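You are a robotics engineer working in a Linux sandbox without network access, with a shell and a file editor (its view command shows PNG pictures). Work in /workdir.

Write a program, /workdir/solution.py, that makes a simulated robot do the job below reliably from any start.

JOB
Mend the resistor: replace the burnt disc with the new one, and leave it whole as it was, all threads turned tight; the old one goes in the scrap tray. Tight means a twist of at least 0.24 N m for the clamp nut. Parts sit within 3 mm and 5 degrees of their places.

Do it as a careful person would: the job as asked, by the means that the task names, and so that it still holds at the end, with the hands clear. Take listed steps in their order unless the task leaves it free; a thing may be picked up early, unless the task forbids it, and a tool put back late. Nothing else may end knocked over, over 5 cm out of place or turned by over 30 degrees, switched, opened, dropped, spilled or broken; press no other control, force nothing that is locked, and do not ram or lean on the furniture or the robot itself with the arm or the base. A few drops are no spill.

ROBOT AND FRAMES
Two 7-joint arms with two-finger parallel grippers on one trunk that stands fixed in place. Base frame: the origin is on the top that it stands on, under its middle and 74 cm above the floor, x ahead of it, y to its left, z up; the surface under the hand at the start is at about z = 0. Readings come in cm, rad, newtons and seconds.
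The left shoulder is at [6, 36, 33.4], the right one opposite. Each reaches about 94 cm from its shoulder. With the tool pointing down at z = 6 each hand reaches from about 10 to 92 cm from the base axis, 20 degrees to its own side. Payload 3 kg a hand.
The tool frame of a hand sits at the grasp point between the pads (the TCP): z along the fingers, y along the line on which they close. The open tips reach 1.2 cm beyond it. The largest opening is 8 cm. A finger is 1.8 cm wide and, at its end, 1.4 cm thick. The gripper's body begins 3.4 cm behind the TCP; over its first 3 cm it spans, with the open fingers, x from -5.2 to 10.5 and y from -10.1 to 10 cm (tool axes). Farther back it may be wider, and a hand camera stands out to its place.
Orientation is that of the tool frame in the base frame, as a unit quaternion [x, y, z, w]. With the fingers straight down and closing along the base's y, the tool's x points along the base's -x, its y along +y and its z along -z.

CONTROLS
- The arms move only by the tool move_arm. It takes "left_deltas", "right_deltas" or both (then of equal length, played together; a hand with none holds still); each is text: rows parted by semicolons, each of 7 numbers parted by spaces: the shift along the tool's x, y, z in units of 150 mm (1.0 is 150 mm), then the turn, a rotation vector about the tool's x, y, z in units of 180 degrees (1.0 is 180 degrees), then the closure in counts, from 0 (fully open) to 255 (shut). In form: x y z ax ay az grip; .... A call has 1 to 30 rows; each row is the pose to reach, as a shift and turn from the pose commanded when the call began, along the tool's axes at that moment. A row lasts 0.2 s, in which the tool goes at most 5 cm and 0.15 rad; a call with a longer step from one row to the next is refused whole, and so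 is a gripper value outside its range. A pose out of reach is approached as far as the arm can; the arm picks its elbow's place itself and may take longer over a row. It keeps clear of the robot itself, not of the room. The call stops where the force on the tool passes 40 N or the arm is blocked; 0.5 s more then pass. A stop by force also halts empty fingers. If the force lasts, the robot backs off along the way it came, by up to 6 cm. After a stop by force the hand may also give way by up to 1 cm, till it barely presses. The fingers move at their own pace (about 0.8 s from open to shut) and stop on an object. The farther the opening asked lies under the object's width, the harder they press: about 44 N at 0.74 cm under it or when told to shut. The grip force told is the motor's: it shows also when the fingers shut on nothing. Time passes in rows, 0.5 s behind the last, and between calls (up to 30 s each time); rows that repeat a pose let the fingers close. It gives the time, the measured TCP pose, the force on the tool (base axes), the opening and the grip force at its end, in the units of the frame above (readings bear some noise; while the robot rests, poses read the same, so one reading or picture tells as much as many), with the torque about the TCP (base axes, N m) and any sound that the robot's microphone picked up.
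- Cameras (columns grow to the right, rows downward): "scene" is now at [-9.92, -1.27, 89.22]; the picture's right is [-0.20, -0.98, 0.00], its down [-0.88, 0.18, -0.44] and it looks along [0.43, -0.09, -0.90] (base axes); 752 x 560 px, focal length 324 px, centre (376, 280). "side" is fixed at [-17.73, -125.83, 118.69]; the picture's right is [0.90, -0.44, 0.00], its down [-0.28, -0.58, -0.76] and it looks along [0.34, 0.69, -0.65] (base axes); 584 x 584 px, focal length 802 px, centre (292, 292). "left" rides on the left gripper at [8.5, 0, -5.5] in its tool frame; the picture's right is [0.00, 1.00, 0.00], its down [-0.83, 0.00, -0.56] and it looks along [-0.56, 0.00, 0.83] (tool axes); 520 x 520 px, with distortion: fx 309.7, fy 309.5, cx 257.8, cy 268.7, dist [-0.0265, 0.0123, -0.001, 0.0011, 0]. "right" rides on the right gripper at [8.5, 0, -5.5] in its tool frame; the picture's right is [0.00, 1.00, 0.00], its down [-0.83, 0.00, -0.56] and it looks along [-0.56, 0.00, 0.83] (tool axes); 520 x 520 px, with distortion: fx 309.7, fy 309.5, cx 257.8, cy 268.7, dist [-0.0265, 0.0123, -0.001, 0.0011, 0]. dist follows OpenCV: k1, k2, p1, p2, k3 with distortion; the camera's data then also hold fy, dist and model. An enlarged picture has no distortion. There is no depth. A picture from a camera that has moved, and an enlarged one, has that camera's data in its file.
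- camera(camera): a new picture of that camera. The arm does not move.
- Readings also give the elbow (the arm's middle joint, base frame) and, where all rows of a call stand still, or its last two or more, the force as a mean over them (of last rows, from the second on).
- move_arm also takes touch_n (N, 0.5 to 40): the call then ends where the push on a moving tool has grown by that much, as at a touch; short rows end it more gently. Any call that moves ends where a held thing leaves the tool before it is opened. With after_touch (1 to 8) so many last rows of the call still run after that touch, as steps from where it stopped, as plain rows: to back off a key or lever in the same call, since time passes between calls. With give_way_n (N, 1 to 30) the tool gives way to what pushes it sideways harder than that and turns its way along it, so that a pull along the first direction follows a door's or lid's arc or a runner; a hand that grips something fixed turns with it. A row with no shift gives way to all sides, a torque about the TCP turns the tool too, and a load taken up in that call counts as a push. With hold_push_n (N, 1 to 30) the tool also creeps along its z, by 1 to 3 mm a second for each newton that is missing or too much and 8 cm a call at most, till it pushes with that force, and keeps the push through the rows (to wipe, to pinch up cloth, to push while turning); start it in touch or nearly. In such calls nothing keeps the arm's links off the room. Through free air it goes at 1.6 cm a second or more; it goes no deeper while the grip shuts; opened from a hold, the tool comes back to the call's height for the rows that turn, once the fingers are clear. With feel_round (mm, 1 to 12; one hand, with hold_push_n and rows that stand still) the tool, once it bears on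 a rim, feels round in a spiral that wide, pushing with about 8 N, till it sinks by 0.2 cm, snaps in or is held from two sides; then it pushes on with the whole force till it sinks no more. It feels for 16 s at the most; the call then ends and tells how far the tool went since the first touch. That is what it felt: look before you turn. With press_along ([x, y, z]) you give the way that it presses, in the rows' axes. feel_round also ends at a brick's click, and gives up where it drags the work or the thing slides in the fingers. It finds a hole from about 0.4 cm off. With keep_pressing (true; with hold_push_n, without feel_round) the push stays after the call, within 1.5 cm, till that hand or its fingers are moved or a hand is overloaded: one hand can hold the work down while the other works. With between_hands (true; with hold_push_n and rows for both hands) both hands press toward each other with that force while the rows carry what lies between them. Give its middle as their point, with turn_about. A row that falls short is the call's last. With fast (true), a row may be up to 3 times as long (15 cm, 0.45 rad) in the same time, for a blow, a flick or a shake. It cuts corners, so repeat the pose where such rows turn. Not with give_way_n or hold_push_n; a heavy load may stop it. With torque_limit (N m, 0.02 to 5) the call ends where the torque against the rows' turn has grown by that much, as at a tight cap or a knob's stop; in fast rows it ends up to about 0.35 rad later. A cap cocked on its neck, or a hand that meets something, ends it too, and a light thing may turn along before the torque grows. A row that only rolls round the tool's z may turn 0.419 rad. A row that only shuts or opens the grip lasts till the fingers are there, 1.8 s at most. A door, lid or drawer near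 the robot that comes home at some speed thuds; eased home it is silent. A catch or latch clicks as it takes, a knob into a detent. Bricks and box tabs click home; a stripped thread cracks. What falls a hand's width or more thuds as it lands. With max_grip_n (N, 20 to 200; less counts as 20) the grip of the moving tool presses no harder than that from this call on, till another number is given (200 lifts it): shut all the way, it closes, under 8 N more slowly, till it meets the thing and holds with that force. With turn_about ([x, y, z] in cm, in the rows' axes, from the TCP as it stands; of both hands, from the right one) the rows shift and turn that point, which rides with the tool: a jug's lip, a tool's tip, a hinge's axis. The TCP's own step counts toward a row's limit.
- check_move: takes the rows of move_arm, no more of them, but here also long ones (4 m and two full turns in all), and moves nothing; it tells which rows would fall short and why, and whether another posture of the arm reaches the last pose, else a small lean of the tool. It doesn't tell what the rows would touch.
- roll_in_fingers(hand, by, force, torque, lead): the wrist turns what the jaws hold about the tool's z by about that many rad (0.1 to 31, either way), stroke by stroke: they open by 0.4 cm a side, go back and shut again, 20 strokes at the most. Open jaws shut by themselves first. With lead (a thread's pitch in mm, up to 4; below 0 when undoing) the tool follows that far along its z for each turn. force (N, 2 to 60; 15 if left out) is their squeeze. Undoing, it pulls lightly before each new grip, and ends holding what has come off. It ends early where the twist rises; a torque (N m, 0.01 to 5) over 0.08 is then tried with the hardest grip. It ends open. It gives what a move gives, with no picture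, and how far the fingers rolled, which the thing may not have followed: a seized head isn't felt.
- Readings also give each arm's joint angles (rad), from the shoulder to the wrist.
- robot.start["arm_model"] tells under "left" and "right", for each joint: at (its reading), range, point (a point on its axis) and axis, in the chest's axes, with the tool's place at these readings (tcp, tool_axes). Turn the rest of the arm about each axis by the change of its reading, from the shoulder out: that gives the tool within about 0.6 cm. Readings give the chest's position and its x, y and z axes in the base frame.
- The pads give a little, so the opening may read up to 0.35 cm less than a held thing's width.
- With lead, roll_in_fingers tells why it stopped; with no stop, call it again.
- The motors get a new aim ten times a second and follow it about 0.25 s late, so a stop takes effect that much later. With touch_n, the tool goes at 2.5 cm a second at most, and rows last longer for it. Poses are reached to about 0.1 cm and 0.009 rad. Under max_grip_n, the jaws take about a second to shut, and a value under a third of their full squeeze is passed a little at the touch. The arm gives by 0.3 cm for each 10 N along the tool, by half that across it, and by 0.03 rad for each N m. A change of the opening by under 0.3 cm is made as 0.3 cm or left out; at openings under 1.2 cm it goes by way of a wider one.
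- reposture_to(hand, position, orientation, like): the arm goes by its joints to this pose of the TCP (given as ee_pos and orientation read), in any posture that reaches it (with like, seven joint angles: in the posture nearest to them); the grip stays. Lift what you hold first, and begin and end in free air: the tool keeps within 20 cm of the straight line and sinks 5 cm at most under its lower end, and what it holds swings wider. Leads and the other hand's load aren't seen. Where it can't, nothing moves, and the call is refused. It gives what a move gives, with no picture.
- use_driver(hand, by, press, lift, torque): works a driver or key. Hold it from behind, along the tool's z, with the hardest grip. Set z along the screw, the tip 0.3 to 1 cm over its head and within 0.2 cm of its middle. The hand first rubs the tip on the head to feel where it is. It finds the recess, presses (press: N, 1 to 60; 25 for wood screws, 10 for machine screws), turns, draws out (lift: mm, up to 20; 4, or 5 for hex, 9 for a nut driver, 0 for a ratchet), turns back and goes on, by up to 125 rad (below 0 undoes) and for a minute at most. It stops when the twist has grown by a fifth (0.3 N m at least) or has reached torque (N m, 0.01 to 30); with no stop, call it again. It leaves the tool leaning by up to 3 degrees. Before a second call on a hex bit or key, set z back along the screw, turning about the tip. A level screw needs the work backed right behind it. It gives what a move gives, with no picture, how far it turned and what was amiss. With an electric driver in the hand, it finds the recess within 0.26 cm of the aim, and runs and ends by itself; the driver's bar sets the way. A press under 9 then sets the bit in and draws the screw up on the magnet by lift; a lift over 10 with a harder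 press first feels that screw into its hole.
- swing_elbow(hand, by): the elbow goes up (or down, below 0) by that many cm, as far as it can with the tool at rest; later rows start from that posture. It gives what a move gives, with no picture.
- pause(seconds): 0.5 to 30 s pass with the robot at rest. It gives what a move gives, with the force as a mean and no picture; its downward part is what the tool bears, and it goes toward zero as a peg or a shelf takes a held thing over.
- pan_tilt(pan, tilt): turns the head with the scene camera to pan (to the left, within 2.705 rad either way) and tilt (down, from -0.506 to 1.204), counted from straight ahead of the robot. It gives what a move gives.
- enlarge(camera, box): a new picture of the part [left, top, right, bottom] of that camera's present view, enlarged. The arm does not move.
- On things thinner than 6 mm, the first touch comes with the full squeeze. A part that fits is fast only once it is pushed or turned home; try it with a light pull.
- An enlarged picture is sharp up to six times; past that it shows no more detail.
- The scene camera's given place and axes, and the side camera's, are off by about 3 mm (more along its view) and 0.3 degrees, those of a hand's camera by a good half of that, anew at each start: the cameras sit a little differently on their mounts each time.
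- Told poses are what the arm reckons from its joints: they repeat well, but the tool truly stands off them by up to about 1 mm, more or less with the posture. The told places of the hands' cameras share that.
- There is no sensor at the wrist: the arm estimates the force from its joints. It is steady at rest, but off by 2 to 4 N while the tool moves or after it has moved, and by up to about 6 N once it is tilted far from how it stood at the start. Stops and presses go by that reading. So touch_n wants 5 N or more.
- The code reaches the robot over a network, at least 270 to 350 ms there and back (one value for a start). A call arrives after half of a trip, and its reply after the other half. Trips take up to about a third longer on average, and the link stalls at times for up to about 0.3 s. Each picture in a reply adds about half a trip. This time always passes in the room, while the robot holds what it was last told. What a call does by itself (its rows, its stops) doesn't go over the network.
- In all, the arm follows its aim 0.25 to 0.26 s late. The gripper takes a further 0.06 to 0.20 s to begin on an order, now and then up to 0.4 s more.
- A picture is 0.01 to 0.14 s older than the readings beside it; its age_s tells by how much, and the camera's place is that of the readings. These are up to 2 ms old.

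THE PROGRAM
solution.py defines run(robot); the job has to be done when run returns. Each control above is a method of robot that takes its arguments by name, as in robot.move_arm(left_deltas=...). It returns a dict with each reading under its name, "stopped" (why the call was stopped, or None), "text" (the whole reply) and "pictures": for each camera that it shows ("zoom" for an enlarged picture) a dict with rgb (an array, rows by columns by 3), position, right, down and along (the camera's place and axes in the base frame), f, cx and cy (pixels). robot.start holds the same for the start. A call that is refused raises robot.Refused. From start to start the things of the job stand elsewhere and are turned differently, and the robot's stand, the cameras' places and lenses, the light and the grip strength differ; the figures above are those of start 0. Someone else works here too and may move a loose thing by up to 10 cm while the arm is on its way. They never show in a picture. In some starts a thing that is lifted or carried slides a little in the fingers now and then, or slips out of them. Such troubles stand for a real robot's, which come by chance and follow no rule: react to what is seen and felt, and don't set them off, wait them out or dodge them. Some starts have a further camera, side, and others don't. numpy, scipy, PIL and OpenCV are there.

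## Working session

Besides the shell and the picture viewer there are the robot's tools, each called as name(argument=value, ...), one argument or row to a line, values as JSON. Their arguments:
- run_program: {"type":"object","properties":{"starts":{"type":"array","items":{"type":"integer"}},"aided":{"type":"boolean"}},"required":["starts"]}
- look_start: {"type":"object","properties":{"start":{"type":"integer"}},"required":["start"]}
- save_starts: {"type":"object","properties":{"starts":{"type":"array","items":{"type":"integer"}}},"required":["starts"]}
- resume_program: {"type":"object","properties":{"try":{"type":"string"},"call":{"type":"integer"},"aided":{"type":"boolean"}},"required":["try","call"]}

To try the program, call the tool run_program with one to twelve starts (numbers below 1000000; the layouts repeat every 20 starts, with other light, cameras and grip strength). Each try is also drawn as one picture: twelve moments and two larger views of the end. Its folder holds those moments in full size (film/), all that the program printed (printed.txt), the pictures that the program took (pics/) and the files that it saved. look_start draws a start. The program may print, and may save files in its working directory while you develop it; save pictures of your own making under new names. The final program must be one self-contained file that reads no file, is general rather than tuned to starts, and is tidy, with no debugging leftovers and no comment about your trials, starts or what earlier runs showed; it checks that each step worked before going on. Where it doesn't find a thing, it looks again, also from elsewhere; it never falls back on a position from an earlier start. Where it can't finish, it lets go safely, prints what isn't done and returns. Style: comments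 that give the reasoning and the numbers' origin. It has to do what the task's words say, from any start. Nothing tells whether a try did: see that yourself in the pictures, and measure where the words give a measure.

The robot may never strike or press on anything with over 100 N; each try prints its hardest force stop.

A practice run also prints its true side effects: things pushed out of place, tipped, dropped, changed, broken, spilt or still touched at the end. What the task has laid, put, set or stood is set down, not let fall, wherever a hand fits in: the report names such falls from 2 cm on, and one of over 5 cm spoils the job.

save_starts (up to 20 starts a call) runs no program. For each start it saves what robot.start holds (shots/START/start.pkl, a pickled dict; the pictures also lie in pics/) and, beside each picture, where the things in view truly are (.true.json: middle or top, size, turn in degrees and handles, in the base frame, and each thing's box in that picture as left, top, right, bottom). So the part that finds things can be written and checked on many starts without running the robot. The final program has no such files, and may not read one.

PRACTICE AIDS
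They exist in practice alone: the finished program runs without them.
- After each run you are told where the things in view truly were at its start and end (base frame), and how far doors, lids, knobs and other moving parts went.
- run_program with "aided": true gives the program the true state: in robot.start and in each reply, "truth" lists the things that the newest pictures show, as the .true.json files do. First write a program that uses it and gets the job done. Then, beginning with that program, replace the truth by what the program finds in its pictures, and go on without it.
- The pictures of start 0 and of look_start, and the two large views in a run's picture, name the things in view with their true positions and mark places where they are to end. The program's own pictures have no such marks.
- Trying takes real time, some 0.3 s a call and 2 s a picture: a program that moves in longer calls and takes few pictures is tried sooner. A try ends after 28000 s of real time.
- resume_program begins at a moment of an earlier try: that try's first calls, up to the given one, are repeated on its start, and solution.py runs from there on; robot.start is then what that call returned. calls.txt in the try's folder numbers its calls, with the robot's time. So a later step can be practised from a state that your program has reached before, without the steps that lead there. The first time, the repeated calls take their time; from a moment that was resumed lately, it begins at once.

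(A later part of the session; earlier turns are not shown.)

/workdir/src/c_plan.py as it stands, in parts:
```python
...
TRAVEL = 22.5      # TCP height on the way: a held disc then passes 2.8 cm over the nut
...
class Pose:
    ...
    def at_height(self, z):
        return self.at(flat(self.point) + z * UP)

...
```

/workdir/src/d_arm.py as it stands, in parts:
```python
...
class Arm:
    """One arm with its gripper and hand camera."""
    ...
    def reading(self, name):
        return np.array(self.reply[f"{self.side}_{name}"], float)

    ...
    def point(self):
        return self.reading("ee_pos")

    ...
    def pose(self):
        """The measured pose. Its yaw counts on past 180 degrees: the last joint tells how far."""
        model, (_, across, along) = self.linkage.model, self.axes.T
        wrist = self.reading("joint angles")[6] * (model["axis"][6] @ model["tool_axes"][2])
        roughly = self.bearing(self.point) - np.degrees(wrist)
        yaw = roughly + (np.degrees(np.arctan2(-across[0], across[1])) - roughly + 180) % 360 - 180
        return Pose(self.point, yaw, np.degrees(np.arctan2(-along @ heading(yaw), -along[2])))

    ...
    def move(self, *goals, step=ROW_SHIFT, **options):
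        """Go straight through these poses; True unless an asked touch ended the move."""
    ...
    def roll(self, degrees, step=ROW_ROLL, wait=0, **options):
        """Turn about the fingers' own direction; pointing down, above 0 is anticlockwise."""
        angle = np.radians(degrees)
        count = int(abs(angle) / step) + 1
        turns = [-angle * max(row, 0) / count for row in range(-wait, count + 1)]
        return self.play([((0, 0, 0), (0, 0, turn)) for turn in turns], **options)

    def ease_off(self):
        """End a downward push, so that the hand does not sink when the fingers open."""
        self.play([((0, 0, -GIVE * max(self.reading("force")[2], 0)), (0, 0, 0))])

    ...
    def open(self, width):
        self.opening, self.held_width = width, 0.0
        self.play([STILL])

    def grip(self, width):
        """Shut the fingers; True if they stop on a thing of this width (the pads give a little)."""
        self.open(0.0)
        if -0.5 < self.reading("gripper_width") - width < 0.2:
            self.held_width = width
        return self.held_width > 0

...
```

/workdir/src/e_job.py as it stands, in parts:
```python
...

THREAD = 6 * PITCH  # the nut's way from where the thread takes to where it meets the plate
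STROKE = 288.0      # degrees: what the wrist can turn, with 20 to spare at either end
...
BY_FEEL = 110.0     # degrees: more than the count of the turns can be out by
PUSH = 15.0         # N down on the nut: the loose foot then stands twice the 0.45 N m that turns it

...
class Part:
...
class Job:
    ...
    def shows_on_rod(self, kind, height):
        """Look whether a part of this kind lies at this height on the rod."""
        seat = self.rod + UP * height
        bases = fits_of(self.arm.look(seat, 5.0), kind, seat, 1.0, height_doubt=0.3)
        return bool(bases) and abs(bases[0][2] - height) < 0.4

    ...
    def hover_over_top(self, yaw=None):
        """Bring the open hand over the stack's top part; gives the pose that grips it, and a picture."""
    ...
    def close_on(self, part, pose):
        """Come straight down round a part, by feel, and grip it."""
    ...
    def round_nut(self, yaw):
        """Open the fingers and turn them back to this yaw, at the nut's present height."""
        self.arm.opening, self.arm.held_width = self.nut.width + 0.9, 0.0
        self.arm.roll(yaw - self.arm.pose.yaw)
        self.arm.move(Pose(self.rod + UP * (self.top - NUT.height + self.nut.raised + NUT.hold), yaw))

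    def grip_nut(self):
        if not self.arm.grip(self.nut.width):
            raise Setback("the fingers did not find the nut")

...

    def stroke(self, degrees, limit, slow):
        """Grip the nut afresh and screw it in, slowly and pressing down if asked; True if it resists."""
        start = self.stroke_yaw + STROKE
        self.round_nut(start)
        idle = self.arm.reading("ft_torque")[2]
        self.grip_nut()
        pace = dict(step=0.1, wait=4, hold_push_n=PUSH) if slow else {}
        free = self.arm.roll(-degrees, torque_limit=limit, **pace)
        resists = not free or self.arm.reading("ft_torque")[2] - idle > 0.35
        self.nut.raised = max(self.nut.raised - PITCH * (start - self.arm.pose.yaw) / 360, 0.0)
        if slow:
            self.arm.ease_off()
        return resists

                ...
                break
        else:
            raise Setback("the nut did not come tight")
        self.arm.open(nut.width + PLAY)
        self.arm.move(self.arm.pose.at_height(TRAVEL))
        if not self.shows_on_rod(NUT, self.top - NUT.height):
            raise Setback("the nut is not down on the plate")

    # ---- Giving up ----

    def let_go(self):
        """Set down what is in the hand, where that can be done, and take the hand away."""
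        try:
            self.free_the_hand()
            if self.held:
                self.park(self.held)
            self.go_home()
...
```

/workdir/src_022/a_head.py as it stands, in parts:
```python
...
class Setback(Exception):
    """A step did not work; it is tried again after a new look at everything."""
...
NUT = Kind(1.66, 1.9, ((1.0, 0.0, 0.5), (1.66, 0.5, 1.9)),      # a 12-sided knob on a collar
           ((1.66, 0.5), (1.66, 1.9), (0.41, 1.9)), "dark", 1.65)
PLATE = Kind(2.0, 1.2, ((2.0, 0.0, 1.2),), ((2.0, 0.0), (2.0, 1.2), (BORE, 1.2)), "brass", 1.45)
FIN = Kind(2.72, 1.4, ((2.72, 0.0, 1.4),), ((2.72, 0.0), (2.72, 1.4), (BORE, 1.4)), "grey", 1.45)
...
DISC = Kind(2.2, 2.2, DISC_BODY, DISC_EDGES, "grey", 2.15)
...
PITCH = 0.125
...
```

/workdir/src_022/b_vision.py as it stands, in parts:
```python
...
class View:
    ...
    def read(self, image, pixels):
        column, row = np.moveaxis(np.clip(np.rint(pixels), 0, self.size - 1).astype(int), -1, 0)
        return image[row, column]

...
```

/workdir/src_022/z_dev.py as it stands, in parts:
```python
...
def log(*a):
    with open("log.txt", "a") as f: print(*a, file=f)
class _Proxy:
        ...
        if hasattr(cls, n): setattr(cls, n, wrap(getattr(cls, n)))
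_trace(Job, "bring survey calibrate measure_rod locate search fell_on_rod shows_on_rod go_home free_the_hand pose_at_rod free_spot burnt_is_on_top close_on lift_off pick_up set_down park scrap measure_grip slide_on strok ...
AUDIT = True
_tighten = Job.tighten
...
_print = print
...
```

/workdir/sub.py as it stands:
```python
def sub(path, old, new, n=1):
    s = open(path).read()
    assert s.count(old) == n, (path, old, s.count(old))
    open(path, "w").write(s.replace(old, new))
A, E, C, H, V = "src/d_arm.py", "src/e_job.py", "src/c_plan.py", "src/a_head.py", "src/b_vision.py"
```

```bash
cd /workdir && cat > tl.sh <<'EOF'
#!/bin/bash
# tighten log: tl.sh run nlines
awk '/^tighten/,/^PRINT audit/' runs/$1/log.txt | sed -E "s/'right_deltas': //; s/move_arm //; s/ j\[[^]]*\]//; s/the torque grew.*/TORQUE/" | awk '/^     truth/{n=split(substr($0,11),a,";"); s=""; for(i=1;i<=n;i++) if (a[i] ~ /clamp nut|6.1\]/) {split(a[i],b,"]"); s=s ";" b[2]}; if (s!="" && s!=last) print "        T" s; last=s; next} {print}' | grep -E "torque_limit|  T;|^stroke|AUDIT|9 rows'}|audit" | cut -c1-220 | tail -${2:-14}
EOF
chmod +x tl.sh; for r in 024_start14 024_start19 024_start9 022_start8 022_start10 022_start12 022_start13; do echo == $r; ./tl.sh $r 13; done; grep -l -i crack runs/*/log.txt runs/*/printed.txt 2>/dev/null
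```

```text
== 024_start14
        T; -100.0 t0; 141.0 t0
        T; -100.0 t0; 140.0 t0
stroke(140.0, 0.5, True)
  #266 529.0 {'30 rows', 'torque_limit': 0.5, 'hold_push_n': 15.0} p[31.23, -0.41, 16.9] F[0.4, -2.1, -0.4] Tz -0.28 w3.19 stopped in row 13 (right hand): TORQUE
        T; -100.0 t0; 126.0 t0
stroke(25.0, 0.75)
  #271 537.6 {'10 rows', 'torque_limit': 0.75, 'hold_push_n': 15.0} p[31.04, -0.41, 17.26] F[2.4, -0.4, 0.3] Tz -0.26 w3.19 stopped in row 9 (right hand): TORQUE
        T; -99.0 t0; 117.0 t0
        T; -99.0 t0; 118.0 t0
AUDIT begins
  #278 549.5 {'9 rows'} p[30.95, -0.45, 17.25] F[1.5, 3.1, -0.8] Tz 0.23 w3.19  
        T; -106.0 t0; 109.0 t0
PRINT audit (nut, foot) before [[118.0], [-99.0]] after a free 22 degree turn [[109.0], [-106.0]]
== 024_start19
        T; -91.0 t0; 165.0 t0
  #250 483.9 {'30 rows', 'torque_limit': 0.5, 'hold_push_n': 15.0} p[21.03, 4.57, 17.14] F[-3.6, 1.1, 12.6] Tz 0.16 w3.19  
        T; -91.0 t0; 39.0 t0
stroke(140.0, 0.5, True)
  #255 495.7 {'30 rows', 'torque_limit': 0.5, 'hold_push_n': 15.0} p[21.08, 4.43, 17.24] F[-1.6, 2.5, -0.5] Tz 0.13 w3.19 stopped in row 13 (right hand): TORQUE
        T; -91.0 t0; -2.0 t0
stroke(25.0, 0.75)
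  #260 503.3 {'10 rows', 'torque_limit': 0.75, 'hold_push_n': 15.0} p[21.12, 4.58, 17.21] F[-4.1, -1.8, 1.8] Tz -0.23 w3.19 stopped in row 8 (right hand): TORQUE
        T; -89.0 t0; -6.0 t0
AUDIT begins
  #267 514.7 {'9 rows'} p[20.98, 4.6, 17.16] F[-1.1, -3.1, 0.0] Tz 0.17 w3.19  
        T; -101.0 t0; -20.0 t0
PRINT audit (nut, foot) before [[-6.0], [-89.0]] after a free 22 degree turn [[-20.0], [-101.0]]
== 024_start9
        T; -90.0 t0; -24.0 t0
  #294 534.3 {'30 rows', 'torque_limit': 0.5, 'hold_push_n': 15.0} p[25.95, -0.5, 17.11] F[-1.6, -1.6, 12.9] Tz 0.29 w3.19  
        T; -90.0 t0; -150.0 t0
stroke(140.0, 0.5, True)
  #299 545.2 {'30 rows', 'torque_limit': 0.5, 'hold_push_n': 15.0} p[25.96, -0.57, 17.26] F[-0.1, -1.5, 0.6] Tz -0.01 w3.19 stopped in row 13 (right hand): TORQUE
        T; -90.0 t0; 172.0 t0
stroke(25.0, 0.75)
  #304 553.9 {'10 rows', 'torque_limit': 0.75, 'hold_push_n': 15.0} p[26.06, -0.52, 17.14] F[-0.1, -3.8, 11.6] Tz 0.73 w3.27  
        T; -90.0 t0; 154.0 t0
AUDIT begins
  #311 565.5 {'9 rows'} p[25.96, -0.56, 17.25] F[0.4, -0.6, 0.0] Tz 0.45 w3.19  
        T; -94.0 t0; 150.0 t0
PRINT audit (nut, foot) before [[154.0], [-90.0]] after a free 22 degree turn [[150.0], [-94.0]]
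== 022_start8
stroke(140.0, 0.5, True)
  #248 463.7 {'9 rows'} p[26.05, 4.38, 17.33] F[-0.7, 0.8, -0.1] Tz -0.02 w4.27  
  #251 476.1 {'30 rows', 'torque_limit': 0.5, 'hold_push_n': 15.0} p[26.05, 4.36, 17.18] F[-1.6, -1.9, 5.4] Tz 0.02 w3.19 stopped in row 30 (right hand): TORQUE
        T; -89.0 t0; 35.0 t0
stroke(25.0, 0.75)
        T; -88.0 t0; 35.0 t0
  #256 486.0 {'10 rows', 'torque_limit': 0.75, 'hold_push_n': 15.0} p[26.09, 4.44, 17.27] F[-2.0, -4.9, 14.7] Tz 0.61 w3.24  
        T; -88.0 t0; 12.0 t0
        T; -89.0 t0; 11.0 t0
AUDIT begins
  #263 497.6 {'9 rows'} p[26.07, 4.38, 17.24] F[-1.5, 2.9, -1.6] Tz 0.73 w3.19  
        T; -90.0 t0; 8.0 t0
PRINT audit (nut, foot) before [[11.0], [-89.0]] after a free 22 degree turn [[8.0], [-90.0]]
== 022_start10
stroke(25.0, 0.75)
  #252 495.5 {'10 rows', 'torque_limit': 0.75, 'hold_push_n': 15.0} p[31.2, -0.29, 17.12] F[3.5, -4.3, 11.7] Tz 0.49 w3.33  
        T; -96.0 t0; 123.0 t0
stroke(140.0, 0.5, True)
  #257 503.5 {'30 rows', 'torque_limit': 0.5, 'hold_push_n': 15.0} p[31.12, -0.27, 17.22] F[-2.3, -1.9, 1.4] Tz -0.17 w3.18 stopped in row 8 (right hand): TORQUE
        T; -95.0 t0; 121.0 t0
stroke(25.0, 0.75)
  #262 511.5 {'10 rows', 'torque_limit': 0.75, 'hold_push_n': 15.0} p[31.15, -0.24, 17.12] F[0.2, -1.4, 0.5] Tz 0.01 w3.18 stopped in row 9 (right hand): TORQUE
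        T; -94.0 t0; 114.0 t0
AUDIT begins
  #269 523.0 {'9 rows'} p[31.01, -0.22, 17.26] F[-0.1, 2.1, 0.5] Tz 0.27 w3.18  
        T; -99.0 t0; 109.0 t0
PRINT audit (nut, foot) before [[114.0], [-94.0]] after a free 22 degree turn [[109.0], [-99.0]]
== 022_start12
        T; -90.0 t0; 123.0 t0
stroke(140.0, 0.5, True)
  #247 458.9 {'30 rows', 'torque_limit': 0.5, 'hold_push_n': 15.0} p[31.0, -5.52, 17.26] F[1.4, -0.5, 1.2] Tz -0.49 w3.19 stopped in row 10 (right hand): TORQUE
        T; -90.0 t0; 106.0 t0
        T; -89.0 t0; 106.0 t0
stroke(25.0, 0.75)
  #252 467.3 {'10 rows', 'torque_limit': 0.75, 'hold_push_n': 15.0} p[31.2, -5.39, 17.08] F[3.9, -5.3, 12.9] Tz 0.27 w3.19  
        T; -89.0 t0; 100.0 t0
        T; -90.0 t0; 100.0 t0
AUDIT begins
  #259 478.6 {'9 rows'} p[31.12, -5.44, 17.18] F[1.1, -1.5, 0.6] Tz 0.1 w3.28  
        T; -90.0 t0; 94.0 t0
PRINT audit (nut, foot) before [[100.0], [-90.0]] after a free 22 degree turn [[94.0], [-90.0]]
== 022_start13
        T; -94.0 t0; 172.0 t0
  #246 480.9 {'30 rows', 'torque_limit': 0.5, 'hold_push_n': 15.0} p[25.92, 4.48, 17.17] F[-3.2, -5.5, 5.3] Tz -0.19 w3.18 stopped in row 30 (right hand): TORQUE
        T; -94.0 t0; 34.0 t0
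        T; -93.0 t0; 35.0 t0
stroke(25.0, 0.75)
        T; -93.0 t0; 34.0 t0
  #251 491.0 {'10 rows', 'torque_limit': 0.75, 'hold_push_n': 15.0} p[25.97, 4.54, 17.31] F[-1.7, -6.7, 12.3] Tz 0.49 w3.22  
        T; -93.0 t0; 11.0 t0
        T; -93.0 t0; 10.0 t0
AUDIT begins
  #258 502.4 {'9 rows'} p[26.02, 4.54, 17.23] F[1.0, -1.0, 0.1] Tz 0.35 w3.19  
        T; -94.0 t0; 8.0 t0
PRINT audit (nut, foot) before [[10.0], [-93.0]] after a free 22 degree turn [[8.0], [-94.0]]
```

```bash
cd /workdir && cat > src/t_fake.py <<'EOF'

def fake_arm(robot, opening):
    arm = Arm.__new__(Arm)
    arm.robot, arm.side, arm.reply = robot, "right", robot.start
    arm.opening, arm.held_width = opening, 0.0
    class L: model = dict(point=np.array([[6, -36, 0.]]), axis=np.array([[0, 0, -1.]] * 7), tool_axes=np.array([[0, 0, -1.]] * 3))
    arm.linkage = L; arm.shoulder = L.model["point"][0]; arm.first_angles = np.array([0.012, -0.342, 0.003, 2.292, -0.002, 1.192, 0.016])
    return arm
def yaws(arm):
    T = arm.reply.get("truth") or []
    return [[t["yaw"] for t in T if t["name"] == n and abs(t["centre"][2] - z) < 0.5][:1] for n, z in (("clamp nut", 16.5), ("blue disc", 6.1))]
EOF
cat > src/t_twist.py <<'EOF'

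def run(robot):
    robot = _Proxy(robot)
    arm = fake_arm(robot, 4.7)
    def show(tag): _print(tag, "hand %.0f" % arm.pose.yaw, "nut, foot", yaws(arm), "Tz", arm.reading("ft_torque")[2], "F", arm.reading("force"), "w", arm.reading("gripper_width"), arm.reply["stopped"] and arm.reply["stopped"][-60:], [l for l in arm.reply["text"].split("\n") if "sound" in l or "crack" in l])
    arm.move(arm.pose.at_height(17.25), touch_n=6); show("down")
    arm.grip(3.32); show("grip")
    for k in range(9):
        arm.roll(-5, step=0.05); show("free")
    for k in range(8):
        arm.roll(-10, step=0.1, wait=4, hold_push_n=30); show("push 30")
    arm.ease_off(); arm.open(4.7); show("open")
EOF
cat src/a_head.py src/b_vision.py src/c_plan.py src/d_arm.py src/e_job.py src/z_dev.py src/t_fake.py src/t_twist.py > solution.py
```

```text
(no output)
```

resume_program(
  try="024_start15",
  call=250,
  aided=true,
)

```text
start 15: the program ran to its end; ended at 523 s after 21 calls; force stops 2, the hardest at 43 N; side effects: none; picture: runs/025_start15/film.png
truly, at the start (base frame, cm): blue disc middle [31.0, -0.5, 6.1], turned -90.0 degrees; cooling fin middle [31.0, -0.5, 7.9], turned -90.0 degrees; new disc middle [41.3, 26.5, 1.5], turned -1.0 degrees; cooling fin middle [31.0, -0.5, 11.5], turned -90.0 degrees; blue disc middle [31.0, -0.5, 13.3], turned -90.0 degrees; brass pressure plate middle [31.0, -0.5, 15.0], turned -90.0 degrees; clamp nut middle [31.0, -0.5, 16.5], turned -90.0 degrees; burnt disc middle [31.0, -0.5, 9.7], turned -90.0 degrees; pulse scrap top [33.0, -29.5, 0.4], turned -90.0 degrees; leaflet middle [61.9, -7.2, 13.3], turned -89.0 degrees; spares dish middle [41.3, 26.5, 0.8], turned -91.0 degrees; scrap tray middle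 [33.0, -29.5, 1.5], turned -90.0 degrees
truly, at the end (base frame, cm): blue disc middle [30.2, 0.8, 6.1], turned -121.0 degrees; cooling fin middle [30.2, 0.8, 7.9], turned -121.0 degrees; new disc middle [30.2, 0.8, 9.7], turned -32.0 degrees; cooling fin middle [30.2, 0.8, 11.5], turned -76.0 degrees; blue disc middle [30.2, 0.8, 13.3], turned -106.0 degrees; brass pressure plate middle [30.2, 0.8, 15.0], turned 135.0 degrees; clamp nut middle [30.2, 0.8, 16.5], turned 71.0 degrees; burnt disc middle [33.1, -29.4, 1.5], turned -149.0 degrees; pulse scrap top [33.0, -29.5, 0.4], turned -90.0 degrees; resistor foot middle [30.2, 0.8, 8.5], turned -121.0 degrees; leaflet middle [61.9, -7.2, 13.3], turned -89.0 degrees; scrap tray middle [33.0, -29.5, 1.5], turned -90.0 degrees; spares dish middle [41.3, 26.5, 0.8], turned -91.0 degrees
down hand 212 nut, foot [[139.0], [-94.0]] Tz 0.08 F [0.3 1.3 3. ] w 4.69 None []
grip hand 212 nut, foot [[139.0], [-94.0]] Tz 0.08 F [0.2 0.2 3.3] w 3.18 None []
free hand 207 nut, foot [[135.0], [-94.0]] Tz 0.49 F [-0.2  1.4  2.5] w 3.18 None []
free hand 202 nut, foot [[130.0], [-95.0]] Tz 0.55 F [-1.8  1.4  0.6] w 3.18 None []
free hand 197 nut, foot [[126.0], [-96.0]] Tz 0.5 F [-0.7 -1.1  1.4] w 3.18 None []
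free hand 192 nut, foot [[121.0], [-98.0]] Tz 0.24 F [0.5 2.  0.4] w 3.18 None []
free hand 187 nut, foot [[116.0], [-100.0]] Tz 0.26 F [1.4 2.2 1.2] w 3.18 None []
free hand 183 nut, foot [[111.0], [-102.0]] Tz 0.22 F [-0.3 -0.4  2.9] w 3.18 None []
free hand 177 nut, foot [[106.0], [-105.0]] Tz 0.2 F [-1.   1.   2.2] w 3.18 None []
free hand 172 nut, foot [[102.0], [-108.0]] Tz 0.23 F [-2.  -2.1  4.3] w 3.18 None []
free hand 167 nut, foot [[96.0], [-112.0]] Tz 0.21 F [-2.5  3.3  1.6] w 3.18 None []
push 30 hand 157 nut, foot [[88.0], [-112.0]] Tz 0.38 F [ -6.1 -10.9  28.5] w 3.23 None []
push 30 hand 148 nut, foot [[88.0], [-112.0]] Tz 0.96 F [ -1.3 -13.   29.6] w 3.34 None []
push 30 hand 138 nut, foot [[80.0], [-112.0]] Tz 0.73 F [ -1.4 -15.3  27.9] w 3.34 None []
push 30 hand 132 nut, foot [[82.0], [-111.0]] Tz -0.09 F [-2.3 -4.9  2.2] w 3.34  after the stop); the commanded pose is now the measured one []
push 30 hand 123 nut, foot [[82.0], [-111.0]] Tz 0.66 F [ -5.1 -16.8  30.4] w 3.22 None []
push 30 hand 113 nut, foot [[79.0], [-113.0]] Tz 0.56 F [-11.  -15.3  29. ] w 3.2 None []
push 30 hand 103 nut, foot [[72.0], [-120.0]] Tz 0.79 F [-20.4  -4.6  28.5] w 3.2 None []
push 30 hand 94 nut, foot [[70.0], [-121.0]] Tz 0.15 F [-6.3 -2.5  2.8] w 3.09  after the stop); the commanded pose is now the measured one []
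open hand 94 nut, foot [[71.0], [-121.0]] Tz -0.1 F [ 1.6 -0.2  0.4] w 4.67 None []
```

```bash
cd /workdir && python3 - <<'EOF'
from sub import *
s = open(E).read()
i, j = s.index('    def stroke(self'), s.index('    # ---- Giving up')
s = s[:i] + '''    def stroke(self, degrees, slow, **limit):
        """Grip the nut, screw it in (slowly and pressing down, if asked) and let go.

        Gives the twist that the nut stood at the end, or None if the limit ended the stroke. The
        reading errs by up to 0.35 N m with the wrist's angle; against the open hand's that drops out.
        """
        start = self.arm.pose.yaw
        if start - degrees < self.stroke_yaw:
            start = self.stroke_yaw + STROKE
        self.round_nut(start)
        self.grip_nut()
        pace = dict(step=0.1, wait=4, hold_push_n=PUSH) if slow else {}
        free = self.arm.roll(-degrees, **pace, **limit)
        self.nut.raised = max(self.nut.raised - PITCH * (start - self.arm.pose.yaw) / 360, 0.0)
        if slow:
            self.arm.ease_off()
        loaded = self.arm.reading("ft_torque")[2]
        self.arm.open(self.nut.width + NUT_PLAY)
        return loaded - self.arm.reading("ft_torque")[2] if free else None

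    def comes_tight(self):
        """Turn on in steps of 12 degrees, each of which adds about 0.13 N m once the nut bears."""
        for _ in range(4):
            twist = self.stroke(12.0, slow=True)
            if twist > 2 * TIGHT:
                break
        return twist > 1.4 * TIGHT

    def tighten(self):
        """Quick strokes bring the nut near the plate, slow ones onto it, and short ones make it tight."""
        nut = self.nut
        if self.arm.point[2] > TRAVEL - 1:
            self.close_on(nut, self.hover_over_top()[0])
        for _ in range(14):
            left = 360 * nut.raised / PITCH - BY_FEEL
            slow = left < 60
            twist = self.stroke(140.0 if slow else min(STROKE, left), slow, torque_limit=0.5)
            if (twist is None or twist > TIGHT / 2) and self.comes_tight():
                nut.raised = 0.0
                break
        else:
            raise Setback("the nut did not come tight")
        self.arm.move(self.arm.pose.at_height(TRAVEL))
        if not self.shows_on_rod(NUT, self.top - NUT.height):
            raise Setback("the nut is not down on the plate")

''' + s[j:]
open(E, "w").write(s)
sub(E, 'self.nut.width + 0.9, 0.0', 'self.nut.width + NUT_PLAY, 0.0')
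sub(E, '''THREAD = 6 * PITCH ''', '''TIGHT = 0.24        # N m, as the job asks
NUT_PLAY = 0.9      # the fingers open by this much between two strokes
THREAD = 6 * PITCH ''')
sub("src/z_dev.py", "slide_on stroke mount", "slide_on stroke comes_tight mount")
EOF
cat >> src/t_fake.py <<'EOF'
def fake_job(robot, opening, rod):
    job = Job.__new__(Job); job.robot = robot; job.arm = fake_arm(robot, opening)
    job.stack = [Part(n, k) for n, k in (("a", DISC), ("b", FIN), ("c", DISC), ("d", FIN), ("e", DISC), ("f", PLATE), ("clamp nut", NUT))]
    job.nut = job.stack[-1]; job.parts = list(job.stack); job.rod = np.array(rod)
    return job
EOF
cat > src/t_twist.py <<'EOF'

def run(robot):
    robot = _Proxy(robot)
    job = fake_job(robot, 0.0, [30.98, -0.48, 0]); arm = job.arm
    job.nut.raised = PITCH * 110 / 360
    job.shows_on_rod = lambda *a: True
    s = job.stroke
    def stroke(*a, **k):
        t = s(*a, **k); _print(a, "->", t, "hand %.0f" % arm.pose.yaw, yaws(arm)); return t
    job.stroke = stroke
    job.stroke(30.0, True); job.stroke(12.0, True); job.stroke(12.0, True)
    _tighten(job)
    arm.move(arm.pose.at_height(17.25), touch_n=6)
    _print("beyond")
    for k in range(4): job.stroke(12.0, True)
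EOF
cat src/a_head.py src/b_vision.py src/c_plan.py src/d_arm.py src/e_job.py src/z_dev.py src/t_fake.py src/t_twist.py > solution.py
```

```text
(no output)
```

resume_program(
  try="024_start15",
  call=238,
  aided=true,
)

```text
start 15: the program crashed; ended at 543 s after 52 calls; force stops 0; side effects: pulse plate is still touched; pulse nut is still touched; picture: runs/026_start15/film.png
truly, at the start (base frame, cm): blue disc middle [31.0, -0.5, 6.1], turned -90.0 degrees; cooling fin middle [31.0, -0.5, 7.9], turned -90.0 degrees; new disc middle [41.3, 26.5, 1.5], turned -1.0 degrees; cooling fin middle [31.0, -0.5, 11.5], turned -90.0 degrees; blue disc middle [31.0, -0.5, 13.3], turned -90.0 degrees; brass pressure plate middle [31.0, -0.5, 15.0], turned -90.0 degrees; clamp nut middle [31.0, -0.5, 16.5], turned -90.0 degrees; burnt disc middle [31.0, -0.5, 9.7], turned -90.0 degrees; pulse scrap top [33.0, -29.5, 0.4], turned -90.0 degrees; leaflet middle [61.9, -7.2, 13.3], turned -89.0 degrees; spares dish middle [41.3, 26.5, 0.8], turned -91.0 degrees; scrap tray middle [33.0, -29.5, 1.5], turned -90.0 degrees
truly, at the end (base frame, cm): blue disc middle [31.2, 1.1, 6.5], turned -110.0 degrees; cooling fin middle [31.2, 1.2, 8.3], turned -110.0 degrees; new disc middle [31.3, 1.3, 10.1], turned -21.0 degrees; cooling fin middle [31.3, 1.4, 11.9], turned -65.0 degrees; blue disc middle [31.4, 1.5, 13.7], turned -96.0 degrees; brass pressure plate middle [31.5, 1.6, 15.4], turned 145.0 degrees; clamp nut middle [31.5, 1.7, 16.9], turned 98.0 degrees; burnt disc middle [33.1, -29.4, 1.5], turned -149.0 degrees; pulse scrap top [33.0, -29.5, 0.4], turned -90.0 degrees; resistor foot middle [31.3, 1.2, 8.9], turned -110.0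 degrees; leaflet middle [61.9, -7.2, 13.3], turned -89.0 degrees; scrap tray middle [33.0, -29.5, 1.5], turned -90.0 degrees; spares dish middle [41.3, 26.5, 0.8], turned -91.0 degrees
(30.0, True) -> 0.0 hand 47 [[-97.0], [-94.0]]
(12.0, True) -> 0.07 hand 35 [[-109.0], [-94.0]]
(12.0, True) -> 0.0 hand 23 [[-121.0], [-94.0]]
(140.0, np.True_) -> None hand 141 [[142.0], [-93.0]]
(12.0,) -> 0.31999999999999995 hand 129 [[131.0], [-94.0]]
(12.0,) -> 0.16999999999999998 hand 117 [[119.0], [-96.0]]
(12.0,) -> 0.45 hand 106 [[108.0], [-98.0]]
(12.0,) -> 0.21000000000000002 hand 93 [[100.0], [-105.0]]
Traceback (most recent call last):
  File "solution.py", line 1383, in run
    _tighten(job)
    ~~~~~~~~^^^^^
  File "solution.py", line 1312, in inner
    out = fn(self, *a, **k)
  File "solution.py", line 1238, in tighten
    twist = self.stroke(140.0 if slow else min(STROKE, left), slow, torque_limit=0.5)
  File "solution.py", line 1380, in stroke
    t = s(*a, **k); _print(a, "->", t, "hand %.0f" % arm.pose.yaw, yaws(arm)); return t
  File "solution.py", line 1312, in inner
    out = fn(self, *a, **k)
  File "solution.py", line 1214, in stroke
    free = self.arm.roll(-degrees, **pace, **limit)
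  File "solution.py", line 650, in roll
    return self.play([((0, 0, 0), (0, 0, turn)) for turn in turns], **options)
           ~~~~~~~~~^^^^^^^^^^^^^^^^^^^^^^^^^^^^^^^^^^^^^^^^^^^^^^^^^^^^^^^^^^
  File "solution.py", line 602, in play
    raise Setback("the part slipped out of the fingers")
<run_path>.Setback: the part slipped out of the fingers
```

```bash
cd /workdir && sed -E "s/'right_deltas': //; s/move_arm //; s/the torque grew.*/TORQUE/" runs/026_start15/log.txt | awk '/^     truth/{n=split(substr($0,11),a,";"); s=""; for(i=1;i<=n;i++) if (a[i] ~ /clamp nut|6\.[0-9]\]/) s=s ";" a[i]; if (s!="" && s!=last) print "        T" s; last=s; next} {print}' | cut -c1-240
```

```text
stroke(30.0, True)
  #1 457.2 {'2 rows'} p[30.92, -0.52, 17.36] F[0.3, 0.3, 0.2] Tz 0.09 w4.19 j[ 0.52 -0.07  0.45  2.61  0.04  0.58 -0.41]  
        T; blue disc [30.9, -0.5, 6.1] -94.0 t0; clamp nut [30.9, -0.5, 16.6] -67.0 t0
  #2 458.2 {'1 rows'} p[31.04, -0.51, 17.35] F[-0.4, 0.3, 0.0] Tz 0.26 w4.19 j[ 0.52 -0.06  0.45  2.61  0.05  0.59 -0.42]  
  #3 459.5 {'1 rows'} p[30.95, -0.52, 17.35] F[-4.2, 0.1, 0.4] Tz 0.12 w3.18 j[ 0.52 -0.06  0.45  2.61  0.05  0.59 -0.41]  
  #4 462.5 {'11 rows', 'hold_push_n': 15.0} p[30.96, -0.52, 17.34] F[-6.1, -6.2, 14.9] Tz 0.2 w3.18 j[ 0.5  -0.06  0.46  2.61  0.05  0.59  0.11]  
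        T; blue disc [30.9, -0.5, 6.1] -94.0 t0; clamp nut [30.9, -0.5, 16.6] -97.0 t0
  #5 463.5 {'1 rows'} p[30.96, -0.52, 17.34] F[-3.0, -2.7, 4.0] Tz 0.19 w3.18 j[ 0.5  -0.06  0.46  2.61  0.05  0.59  0.11]  
  #6 465.4 {'1 rows'} p[30.96, -0.52, 17.34] F[0.1, -1.1, 0.6] Tz 0.19 w4.19 j[ 0.5  -0.06  0.46  2.61  0.05  0.59  0.11]  
   stroke -> 0.0
stroke(12.0, True)
  #7 466.7 {'2 rows'} p[30.96, -0.52, 17.34] F[-0.1, -0.9, 0.9] Tz 0.19 w4.19 j[ 0.5  -0.06  0.46  2.61  0.05  0.59  0.11]  
  #8 467.7 {'1 rows'} p[31.08, -0.41, 17.23] F[-0.5, 0.3, 1.3] Tz 0.25 w4.19 j[ 0.5  -0.06  0.46  2.61  0.04  0.59  0.11]  
  #9 469.6 {'1 rows'} p[31.05, -0.38, 17.21] F[-0.7, 0.2, 1.6] Tz 0.26 w3.18 j[ 0.5  -0.05  0.46  2.6   0.05  0.59  0.1 ]  
  #10 472.0 {'8 rows', 'hold_push_n': 15.0} p[31.08, -0.41, 17.21] F[-3.3, -4.1, 14.6] Tz 0.1 w3.18 j[ 0.49 -0.05  0.47  2.6   0.05  0.59  0.31]  
        T; blue disc [30.9, -0.5, 6.1] -94.0 t0; clamp nut [30.9, -0.5, 16.6] -109.0 t0
  #11 473.1 {'1 rows'} p[31.08, -0.41, 17.21] F[-0.6, -0.3, 4.3] Tz 0.08 w3.18 j[ 0.49 -0.06  0.47  2.6   0.05  0.59  0.31]  
  #12 474.3 {'1 rows'} p[31.07, -0.44, 17.1] F[0.4, 0.2, 1.6] Tz 0.01 w4.19 j[ 0.49 -0.05  0.47  2.61  0.05  0.59  0.31]  
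   stroke -> 0.07
stroke(12.0, True)
  #13 475.6 {'2 rows'} p[31.07, -0.44, 17.11] F[0.3, 0.3, 1.8] Tz 0.02 w4.19 j[ 0.49 -0.05  0.47  2.61  0.05  0.59  0.31]  
  #14 476.6 {'1 rows'} p[30.94, -0.53, 17.19] F[0.7, 0.1, 1.2] Tz 0.1 w4.19 j[ 0.49 -0.06  0.47  2.61  0.04  0.58  0.32]  
  #15 478.6 {'1 rows'} p[30.96, -0.52, 17.31] F[0.2, -0.8, 3.5] Tz 0.11 w3.18 j[ 0.49 -0.07  0.47  2.61  0.05  0.58  0.32]  
  #16 481.0 {'8 rows', 'hold_push_n': 15.0} p[30.96, -0.52, 17.3] F[-2.6, -4.5, 13.2] Tz -0.01 w3.18 j[ 0.48 -0.06  0.48  2.61  0.05  0.58  0.53]  
        T; blue disc [30.9, -0.5, 6.1] -94.0 t0; clamp nut [30.9, -0.5, 16.6] -121.0 t0
  #17 482.1 {'1 rows'} p[30.96, -0.52, 17.3] F[-0.1, -0.7, 2.8] Tz -0.01 w3.18 j[ 0.48 -0.07  0.48  2.61  0.05  0.58  0.53]  
  #18 483.4 {'1 rows'} p[30.95, -0.5, 17.15] F[1.3, 0.0, -0.3] Tz -0.01 w4.19 j[ 0.48 -0.06  0.48  2.61  0.04  0.58  0.53]  
   stroke -> 0.0
tighten()
stroke(140.0, True)
  #19 486.4 {'11 rows'} p[30.95, -0.43, 17.1] F[0.3, 0.6, 0.4] Tz 0.06 w4.19 j[ 0.64 -0.05  0.33  2.61  0.03  0.58 -3.2 ]  
  #20 487.5 {'1 rows'} p[30.96, -0.55, 17.31] F[0.8, 0.0, -0.7] Tz 0.22 w4.19 j[ 0.63 -0.06  0.33  2.62  0.03  0.58 -3.2 ]  
  #21 489.4 {'1 rows'} p[30.93, -0.52, 17.31] F[0.8, -0.1, 0.3] Tz 0.1 w3.18 j[ 0.64 -0.06  0.33  2.61  0.03  0.59 -3.19]  
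        T; blue disc [30.9, -0.5, 6.1] -94.0 t0; clamp nut [30.9, -0.5, 16.6] -122.0 t0
  #22 495.5 {'30 rows', 'hold_push_n': 15.0, 'torque_limit': 0.5} p[30.93, -0.51, 17.28] F[-1.5, 0.9, 1.7] Tz -0.06 w3.18 j[ 0.58 -0.06  0.39  2.61  0.04  0.59 -1.52] stopped in row 23 (right hand): TORQUE
        T; blue disc [30.9, -0.5, 6.1] -94.0 t0; clamp nut [30.9, -0.5, 16.5] 142.0 t0
  #23 496.6 {'1 rows'} p[30.92, -0.51, 17.28] F[-1.9, 0.5, 3.2] Tz 0.17 w3.18 j[ 0.58 -0.06  0.39  2.61  0.04  0.59 -1.52]  
        T; blue disc [30.9, -0.5, 6.1] -93.0 t0; clamp nut [30.9, -0.5, 16.5] 142.0 t0
  #24 497.8 {'1 rows'} p[30.92, -0.5, 17.27] F[-0.6, 1.5, 1.4] Tz 0.25 w4.19 j[ 0.58 -0.06  0.39  2.61  0.04  0.59 -1.52]  
comes_tight()
stroke(12.0)
  #25 499.1 {'2 rows'} p[30.92, -0.5, 17.27] F[-0.4, 1.4, 1.5] Tz 0.25 w4.19 j[ 0.58 -0.06  0.39  2.61  0.04  0.59 -1.52]  
  #26 500.1 {'1 rows'} p[31.03, -0.53, 17.29] F[0.1, 1.2, 0.9] Tz 0.24 w4.19 j[ 0.58 -0.06  0.39  2.61  0.04  0.59 -1.52]  
  #27 501.9 {'1 rows'} p[31.0, -0.58, 17.27] F[-0.8, -2.0, 1.0] Tz 0.38 w3.18 j[ 0.58 -0.06  0.38  2.61  0.04  0.58 -1.53]  
  #28 504.3 {'8 rows', 'hold_push_n': 15.0} p[30.92, -0.5, 17.23] F[-5.2, -6.2, 14.6] Tz 0.48 w3.18 j[ 0.57 -0.06  0.39  2.61  0.04  0.58 -1.34]  
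        T; blue disc [30.9, -0.4, 6.1] -94.0 t0; clamp nut [30.9, -0.4, 16.5] 131.0 t0
  #29 505.4 {'1 rows'} p[30.92, -0.5, 17.23] F[-2.7, -3.0, 4.6] Tz 0.35 w3.18 j[ 0.57 -0.06  0.39  2.61  0.04  0.58 -1.34]  
  #30 506.6 {'1 rows'} p[31.02, -0.49, 17.16] F[0.5, 0.0, 1.4] Tz 0.03 w4.19 j[ 0.57 -0.06  0.39  2.61  0.04  0.58 -1.33]  
   stroke -> 0.31999999999999995
stroke(12.0)
  #31 507.9 {'2 rows'} p[31.01, -0.5, 17.16] F[0.6, 0.0, 1.7] Tz 0.04 w4.19 j[ 0.57 -0.06  0.39  2.61  0.04  0.58 -1.33]  
  #32 508.9 {'1 rows'} p[31.01, -0.5, 17.29] F[-0.1, 0.4, 0.4] Tz 0.13 w4.19 j[ 0.57 -0.06  0.39  2.62  0.04  0.58 -1.32]  
  #33 510.8 {'1 rows'} p[30.97, -0.54, 17.27] F[0.5, -3.1, 2.6] Tz 0.31 w3.2 j[ 0.57 -0.06  0.39  2.62  0.04  0.58 -1.32]  
  #34 513.3 {'8 rows', 'hold_push_n': 15.0} p[30.81, -0.44, 17.29] F[-6.0, -5.0, 15.2] Tz 0.62 w3.2 j[ 0.56 -0.06  0.4   2.61  0.03  0.58 -1.12]  
        T; blue disc [30.7, -0.3, 6.1] -96.0 t0; clamp nut [30.7, -0.3, 16.5] 120.0 t0
  #35 514.3 {'1 rows'} p[30.81, -0.42, 17.29] F[-2.4, 0.2, 0.9] Tz 0.35 w3.2 j[ 0.56 -0.06  0.4   2.61  0.03  0.58 -1.11]  
        T; blue disc [30.7, -0.3, 6.1] -96.0 t0; clamp nut [30.8, -0.3, 16.5] 119.0 t0
  #36 516.0 {'1 rows'} p[30.81, -0.41, 17.29] F[0.4, 1.3, 0.4] Tz 0.18 w4.19 j[ 0.56 -0.06  0.4   2.61  0.03  0.58 -1.11]  
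        T; blue disc [30.8, -0.3, 6.1] -96.0 t0; clamp nut [30.8, -0.3, 16.5] 119.0 t0
   stroke -> 0.16999999999999998
stroke(12.0)
  #37 517.2 {'2 rows'} p[30.81, -0.42, 17.29] F[-0.1, 1.6, 0.5] Tz 0.17 w4.19 j[ 0.56 -0.06  0.4   2.61  0.03  0.58 -1.11]  
  #38 518.3 {'1 rows'} p[31.17, -0.55, 17.27] F[0.1, 1.5, 0.3] Tz 0.07 w4.19 j[ 0.56 -0.06  0.4   2.61  0.04  0.59 -1.12]  
  #39 519.5 {'1 rows'} p[30.99, -0.58, 17.22] F[-3.6, -1.6, 0.7] Tz 0.06 w3.2 j[ 0.56 -0.06  0.4   2.61  0.04  0.59 -1.11]  
  #40 522.0 {'8 rows', 'hold_push_n': 15.0} p[30.86, -0.5, 17.21] F[-8.3, -4.8, 16.2] Tz 0.84 w3.2 j[ 0.56 -0.06  0.41  2.61  0.05  0.59 -0.94]  
        T; blue disc [30.7, -0.2, 6.1] -97.0 t0; clamp nut [30.8, -0.2, 16.5] 109.0 t0
  #41 523.1 {'1 rows'} p[30.98, -0.47, 17.23] F[-3.4, 0.8, 2.9] Tz 0.53 w3.2 j[ 0.56 -0.06  0.41  2.61  0.05  0.59 -0.92]  
        T; blue disc [30.8, -0.1, 6.1] -98.0 t0; clamp nut [30.9, -0.1, 16.6] 108.0 t0
  #42 525.2 {'1 rows'} p[30.86, -0.45, 17.19] F[2.4, 0.0, 2.2] Tz 0.08 w4.19 j[ 0.56 -0.06  0.41  2.61  0.04  0.58 -0.91]  
        T; blue disc [30.8, -0.1, 6.1] -98.0 t0; clamp nut [30.8, -0.1, 16.5] 108.0 t0
   stroke -> 0.45
stroke(12.0)
  #43 526.5 {'2 rows'} p[30.86, -0.45, 17.19] F[2.5, 0.0, 2.3] Tz 0.09 w4.19 j[ 0.56 -0.06  0.41  2.61  0.04  0.58 -0.91]  
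  #44 527.6 {'1 rows'} p[31.26, -0.55, 17.24] F[2.6, 1.4, 1.4] Tz 0.03 w4.19 j[ 0.55 -0.05  0.4   2.61  0.04  0.59 -0.91]  
  #45 529.5 {'1 rows'} p[31.09, -0.58, 17.3] F[-2.0, 0.8, 0.2] Tz -0.03 w3.18 j[ 0.56 -0.06  0.41  2.61  0.04  0.59 -0.91]  
        T; blue disc [30.8, -0.1, 6.1] -98.0 t1; clamp nut [31.0, -0.1, 16.6] 107.0 t1
  #46 532.0 {'8 rows', 'hold_push_n': 15.0} p[31.24, -0.31, 17.19] F[-3.9, 2.9, 10.9] Tz 0.78 w3.25 j[ 0.55 -0.05  0.41  2.61  0.04  0.58 -0.71]  
        T; blue disc [31.2, 0.3, 6.1] -105.0 t0; clamp nut [31.2, 0.3, 16.5] 101.0 t0
  #47 533.0 {'1 rows'} p[31.27, -0.34, 17.19] F[-1.9, 6.1, 1.3] Tz 0.33 w3.25 j[ 0.55 -0.05  0.41  2.6   0.04  0.58 -0.7 ]  
        T; blue disc [31.2, 0.2, 6.1] -105.0 t0; clamp nut [31.2, 0.2, 16.5] 100.0 t0
  #48 534.7 {'1 rows'} p[31.28, -0.35, 17.19] F[-1.3, -0.2, 1.1] Tz 0.12 w4.24 j[ 0.55 -0.05  0.41  2.6   0.04  0.58 -0.7 ]  
   stroke -> 0.21000000000000002
   comes_tight -> False
stroke(140.0, True)
  #49 536.0 {'2 rows'} p[31.28, -0.35, 17.19] F[-1.3, -0.2, 1.1] Tz 0.12 w4.24 j[ 0.55 -0.05  0.41  2.6   0.04  0.58 -0.7 ]  
  #50 537.0 {'1 rows'} p[30.94, -0.75, 17.16] F[-0.2, -0.1, 0.8] Tz 0.13 w4.24 j[ 0.55 -0.06  0.41  2.62  0.05  0.58 -0.7 ]  
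  #51 538.4 {'1 rows'} p[31.12, -0.63, 17.22] F[5.2, 1.7, 0.7] Tz 0.21 w3.22 j[ 0.55 -0.06  0.41  2.61  0.06  0.58 -0.71]  
        T; blue disc [31.1, 0.3, 6.1] -105.0 t1; clamp nut [31.0, 0.3, 16.6] 100.0 t1
  #52 542.9 {'30 rows', 'hold_push_n': 15.0, 'torque_limit': 0.5} p[30.39, -0.69, 17.3] F[-8.4, -8.2, 8.2] Tz -0.07 w0.0 j[ 0.54 -0.07  0.43  2.62  0.09  0.59 -0.16] stopped in row 12 (right hand): TORQUE
        T; blue disc [31.2, 1.1, 6.5] -110.0 t4; clamp nut [31.5, 1.7, 16.9] 98.0 t4
```

```bash
cd /workdir && python3 - <<'EOF'
from sub import *
sub(E, '''        if slow:
            self.arm.ease_off()
        loaded = self.arm.reading("ft_torque")[2]
''', '''        loaded = self.arm.reading("ft_torque")[2]
        if slow:
            self.arm.ease_off()
''')
sub(E, '''        """Turn on in steps of 12 degrees, each of which adds about 0.13 N m once the nut bears."""
        for _ in range(4):
            twist = self.stroke(12.0, slow=True)
            if twist > 2 * TIGHT:
                break
        return twist > 1.4 * TIGHT
''', '''        """Turn on in steps of 12 degrees, each worth 0.13 N m; False if the nut still runs free."""
        for _ in range(4):
            twist = self.stroke(12.0, slow=True)
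            if not TWIST_DOUBT < twist < TIGHT + 2 * TWIST_DOUBT:
                break
        return twist > TIGHT
''')
sub(E, '''        for _ in range(14):
            left''', '''        for _ in range(24):
            left''')
sub(E, '''            twist = self.stroke(140.0 if slow else min(STROKE, left), slow, torque_limit=0.5)
            if (twist is None or twist > TIGHT / 2) and self.comes_tight():
''', '''            # The limits lie under the twist that turns the foot; a quick stroke reads less steadily.
            degrees, limit = (140.0, 0.35) if slow else (min(STROKE, left), 0.5)
            twist = self.stroke(degrees, slow, torque_limit=limit)
            if (twist is None or twist > TWIST_DOUBT) and self.comes_tight():
''')
sub(E, '''NUT_PLAY = 0.9 ''', '''TWIST_DOUBT = 0.1   # N m: how well the twist can be measured
NUT_PLAY = 0.9 ''')
sub(E, "PUSH = 15.0         # N down on the nut: the loose foot then stands twice the 0.45 N m that turns it",
       "PUSH = 15.0         # N down on the nut: the loose foot then stands 0.7 N m instead of 0.45")
EOF
sed -i 's/    for k in range(4): job.stroke(12.0, True)//; s/    arm.move(arm.pose.at_height(17.25), touch_n=6)//' src/t_twist.py
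cat src/a_head.py src/b_vision.py src/c_plan.py src/d_arm.py src/e_job.py src/z_dev.py src/t_fake.py src/t_twist.py > solution.py; ./tl.sh 024_start14 40 | head -30
```

```text
        T; -99.0 t0; 163.0 t0
stroke(288.0, 0.5, False)
        T; -99.0 t0; 164.0 t0
  #231 447.1 {'14 rows', 'torque_limit': 0.5} p[31.08, -0.51, 17.68] F[3.2, 1.3, -1.6] Tz -0.05 w3.19  
        T; -100.0 t0; -125.0 t0
stroke(288.0, 0.5, False)
        T; -100.0 t0; -124.0 t0
  #235 457.4 {'14 rows', 'torque_limit': 0.5} p[31.04, -0.45, 17.62] F[-0.1, -1.6, 0.8] Tz -0.05 w3.19  
        T; -100.0 t0; -52.0 t0
stroke(288.0, 0.5, False)
  #239 469.2 {'14 rows', 'torque_limit': 0.5} p[31.04, -0.47, 17.5] F[1.5, 0.0, -0.2] Tz 0.0 w3.19  
        T; -100.0 t0; 20.0 t0
stroke(288.0, 0.5, False)
  #243 479.2 {'14 rows', 'torque_limit': 0.5} p[31.01, -0.44, 17.34] F[1.6, 1.2, 0.6] Tz 0.0 w3.19  
        T; -100.0 t0; 92.0 t0
stroke(158.87344438765683, 0.5, False)
  #247 488.5 {'8 rows', 'torque_limit': 0.5} p[31.04, -0.53, 17.35] F[2.0, -4.5, -0.4] Tz -0.04 w3.19  
        T; -100.0 t0; -67.0 t0
stroke(140.0, 0.5, True)
        T; -100.0 t0; -66.0 t0
  #251 501.1 {'30 rows', 'torque_limit': 0.5, 'hold_push_n': 15.0} p[31.03, -0.37, 17.12] F[0.0, 1.6, 10.8] Tz 0.1 w3.25  
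        T; -100.0 t0; 164.0 t0
stroke(140.0, 0.5, True)
  #256 510.2 {'30 rows', 'torque_limit': 0.5, 'hold_push_n': 15.0} p[30.99, -0.52, 17.29] F[0.7, 2.2, 0.4] Tz -0.15 w3.19 stopped in row 8 (right hand): TORQUE
        T; -100.0 t0; 153.0 t0
stroke(25.0, 0.75)
  #261 518.7 {'10 rows', 'torque_limit': 0.75, 'hold_push_n': 15.0} p[31.18, -0.37, 17.16] F[4.6, -3.5, 12.9] Tz 0.26 w3.19  
        T; -100.0 t0; 141.0 t0
        T; -100.0 t0; 140.0 t0
stroke(140.0, 0.5, True)
```

resume_program(
  try="024_start15",
  call=238,
  aided=true,
)

```text
start 15: the program ran to its end; ended at 508 s after 31 calls; force stops 0; side effects: none; picture: runs/027_start15/film.png
truly, at the start (base frame, cm): blue disc middle [31.0, -0.5, 6.1], turned -90.0 degrees; cooling fin middle [31.0, -0.5, 7.9], turned -90.0 degrees; new disc middle [41.3, 26.5, 1.5], turned -1.0 degrees; cooling fin middle [31.0, -0.5, 11.5], turned -90.0 degrees; blue disc middle [31.0, -0.5, 13.3], turned -90.0 degrees; brass pressure plate middle [31.0, -0.5, 15.0], turned -90.0 degrees; clamp nut middle [31.0, -0.5, 16.5], turned -90.0 degrees; burnt disc middle [31.0, -0.5, 9.7], turned -90.0 degrees; pulse scrap top [33.0, -29.5, 0.4], turned -90.0 degrees; leaflet middle [61.9, -7.2, 13.3], turned -89.0 degrees; spares dish middle [41.3, 26.5, 0.8], turned -91.0 degrees; scrap tray middle [33.0, -29.5, 1.5], turned -90.0 degrees
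truly, at the end (base frame, cm): blue disc middle [30.9, -0.5, 6.1], turned -94.0 degrees; cooling fin middle [30.9, -0.5, 7.9], turned -94.0 degrees; new disc middle [30.9, -0.5, 9.7], turned -5.0 degrees; cooling fin middle [30.9, -0.5, 11.5], turned -49.0 degrees; blue disc middle [31.0, -0.5, 13.3], turned -80.0 degrees; brass pressure plate middle [31.0, -0.5, 15.0], turned 162.0 degrees; clamp nut middle [30.9, -0.5, 16.5], turned 135.0 degrees; burnt disc middle [33.1, -29.4, 1.5], turned -149.0 degrees; pulse scrap top [33.0, -29.5, 0.4], turned -90.0 degrees; resistor foot middle [30.9, -0.5, 8.5], turned -94.0 degrees; leaflet middle [61.9, -7.2, 13.3], turned -89.0 degrees; scrap tray middle [33.0, -29.5, 1.5], turned -90.0 degrees; spares dish middle [41.3, 26.5, 0.8], turned -91.0 degrees
(30.0, True) -> 0.010000000000000009 hand 47 [[-97.0], [-94.0]]
(12.0, True) -> 0.09000000000000001 hand 35 [[-109.0], [-94.0]]
(12.0, True) -> 0.0 hand 23 [[-121.0], [-94.0]]
(140.0, np.True_) -> None hand 145 [[146.0], [-94.0]]
(12.0,) -> 0.58 hand 133 [[135.0], [-94.0]]
beyond
```

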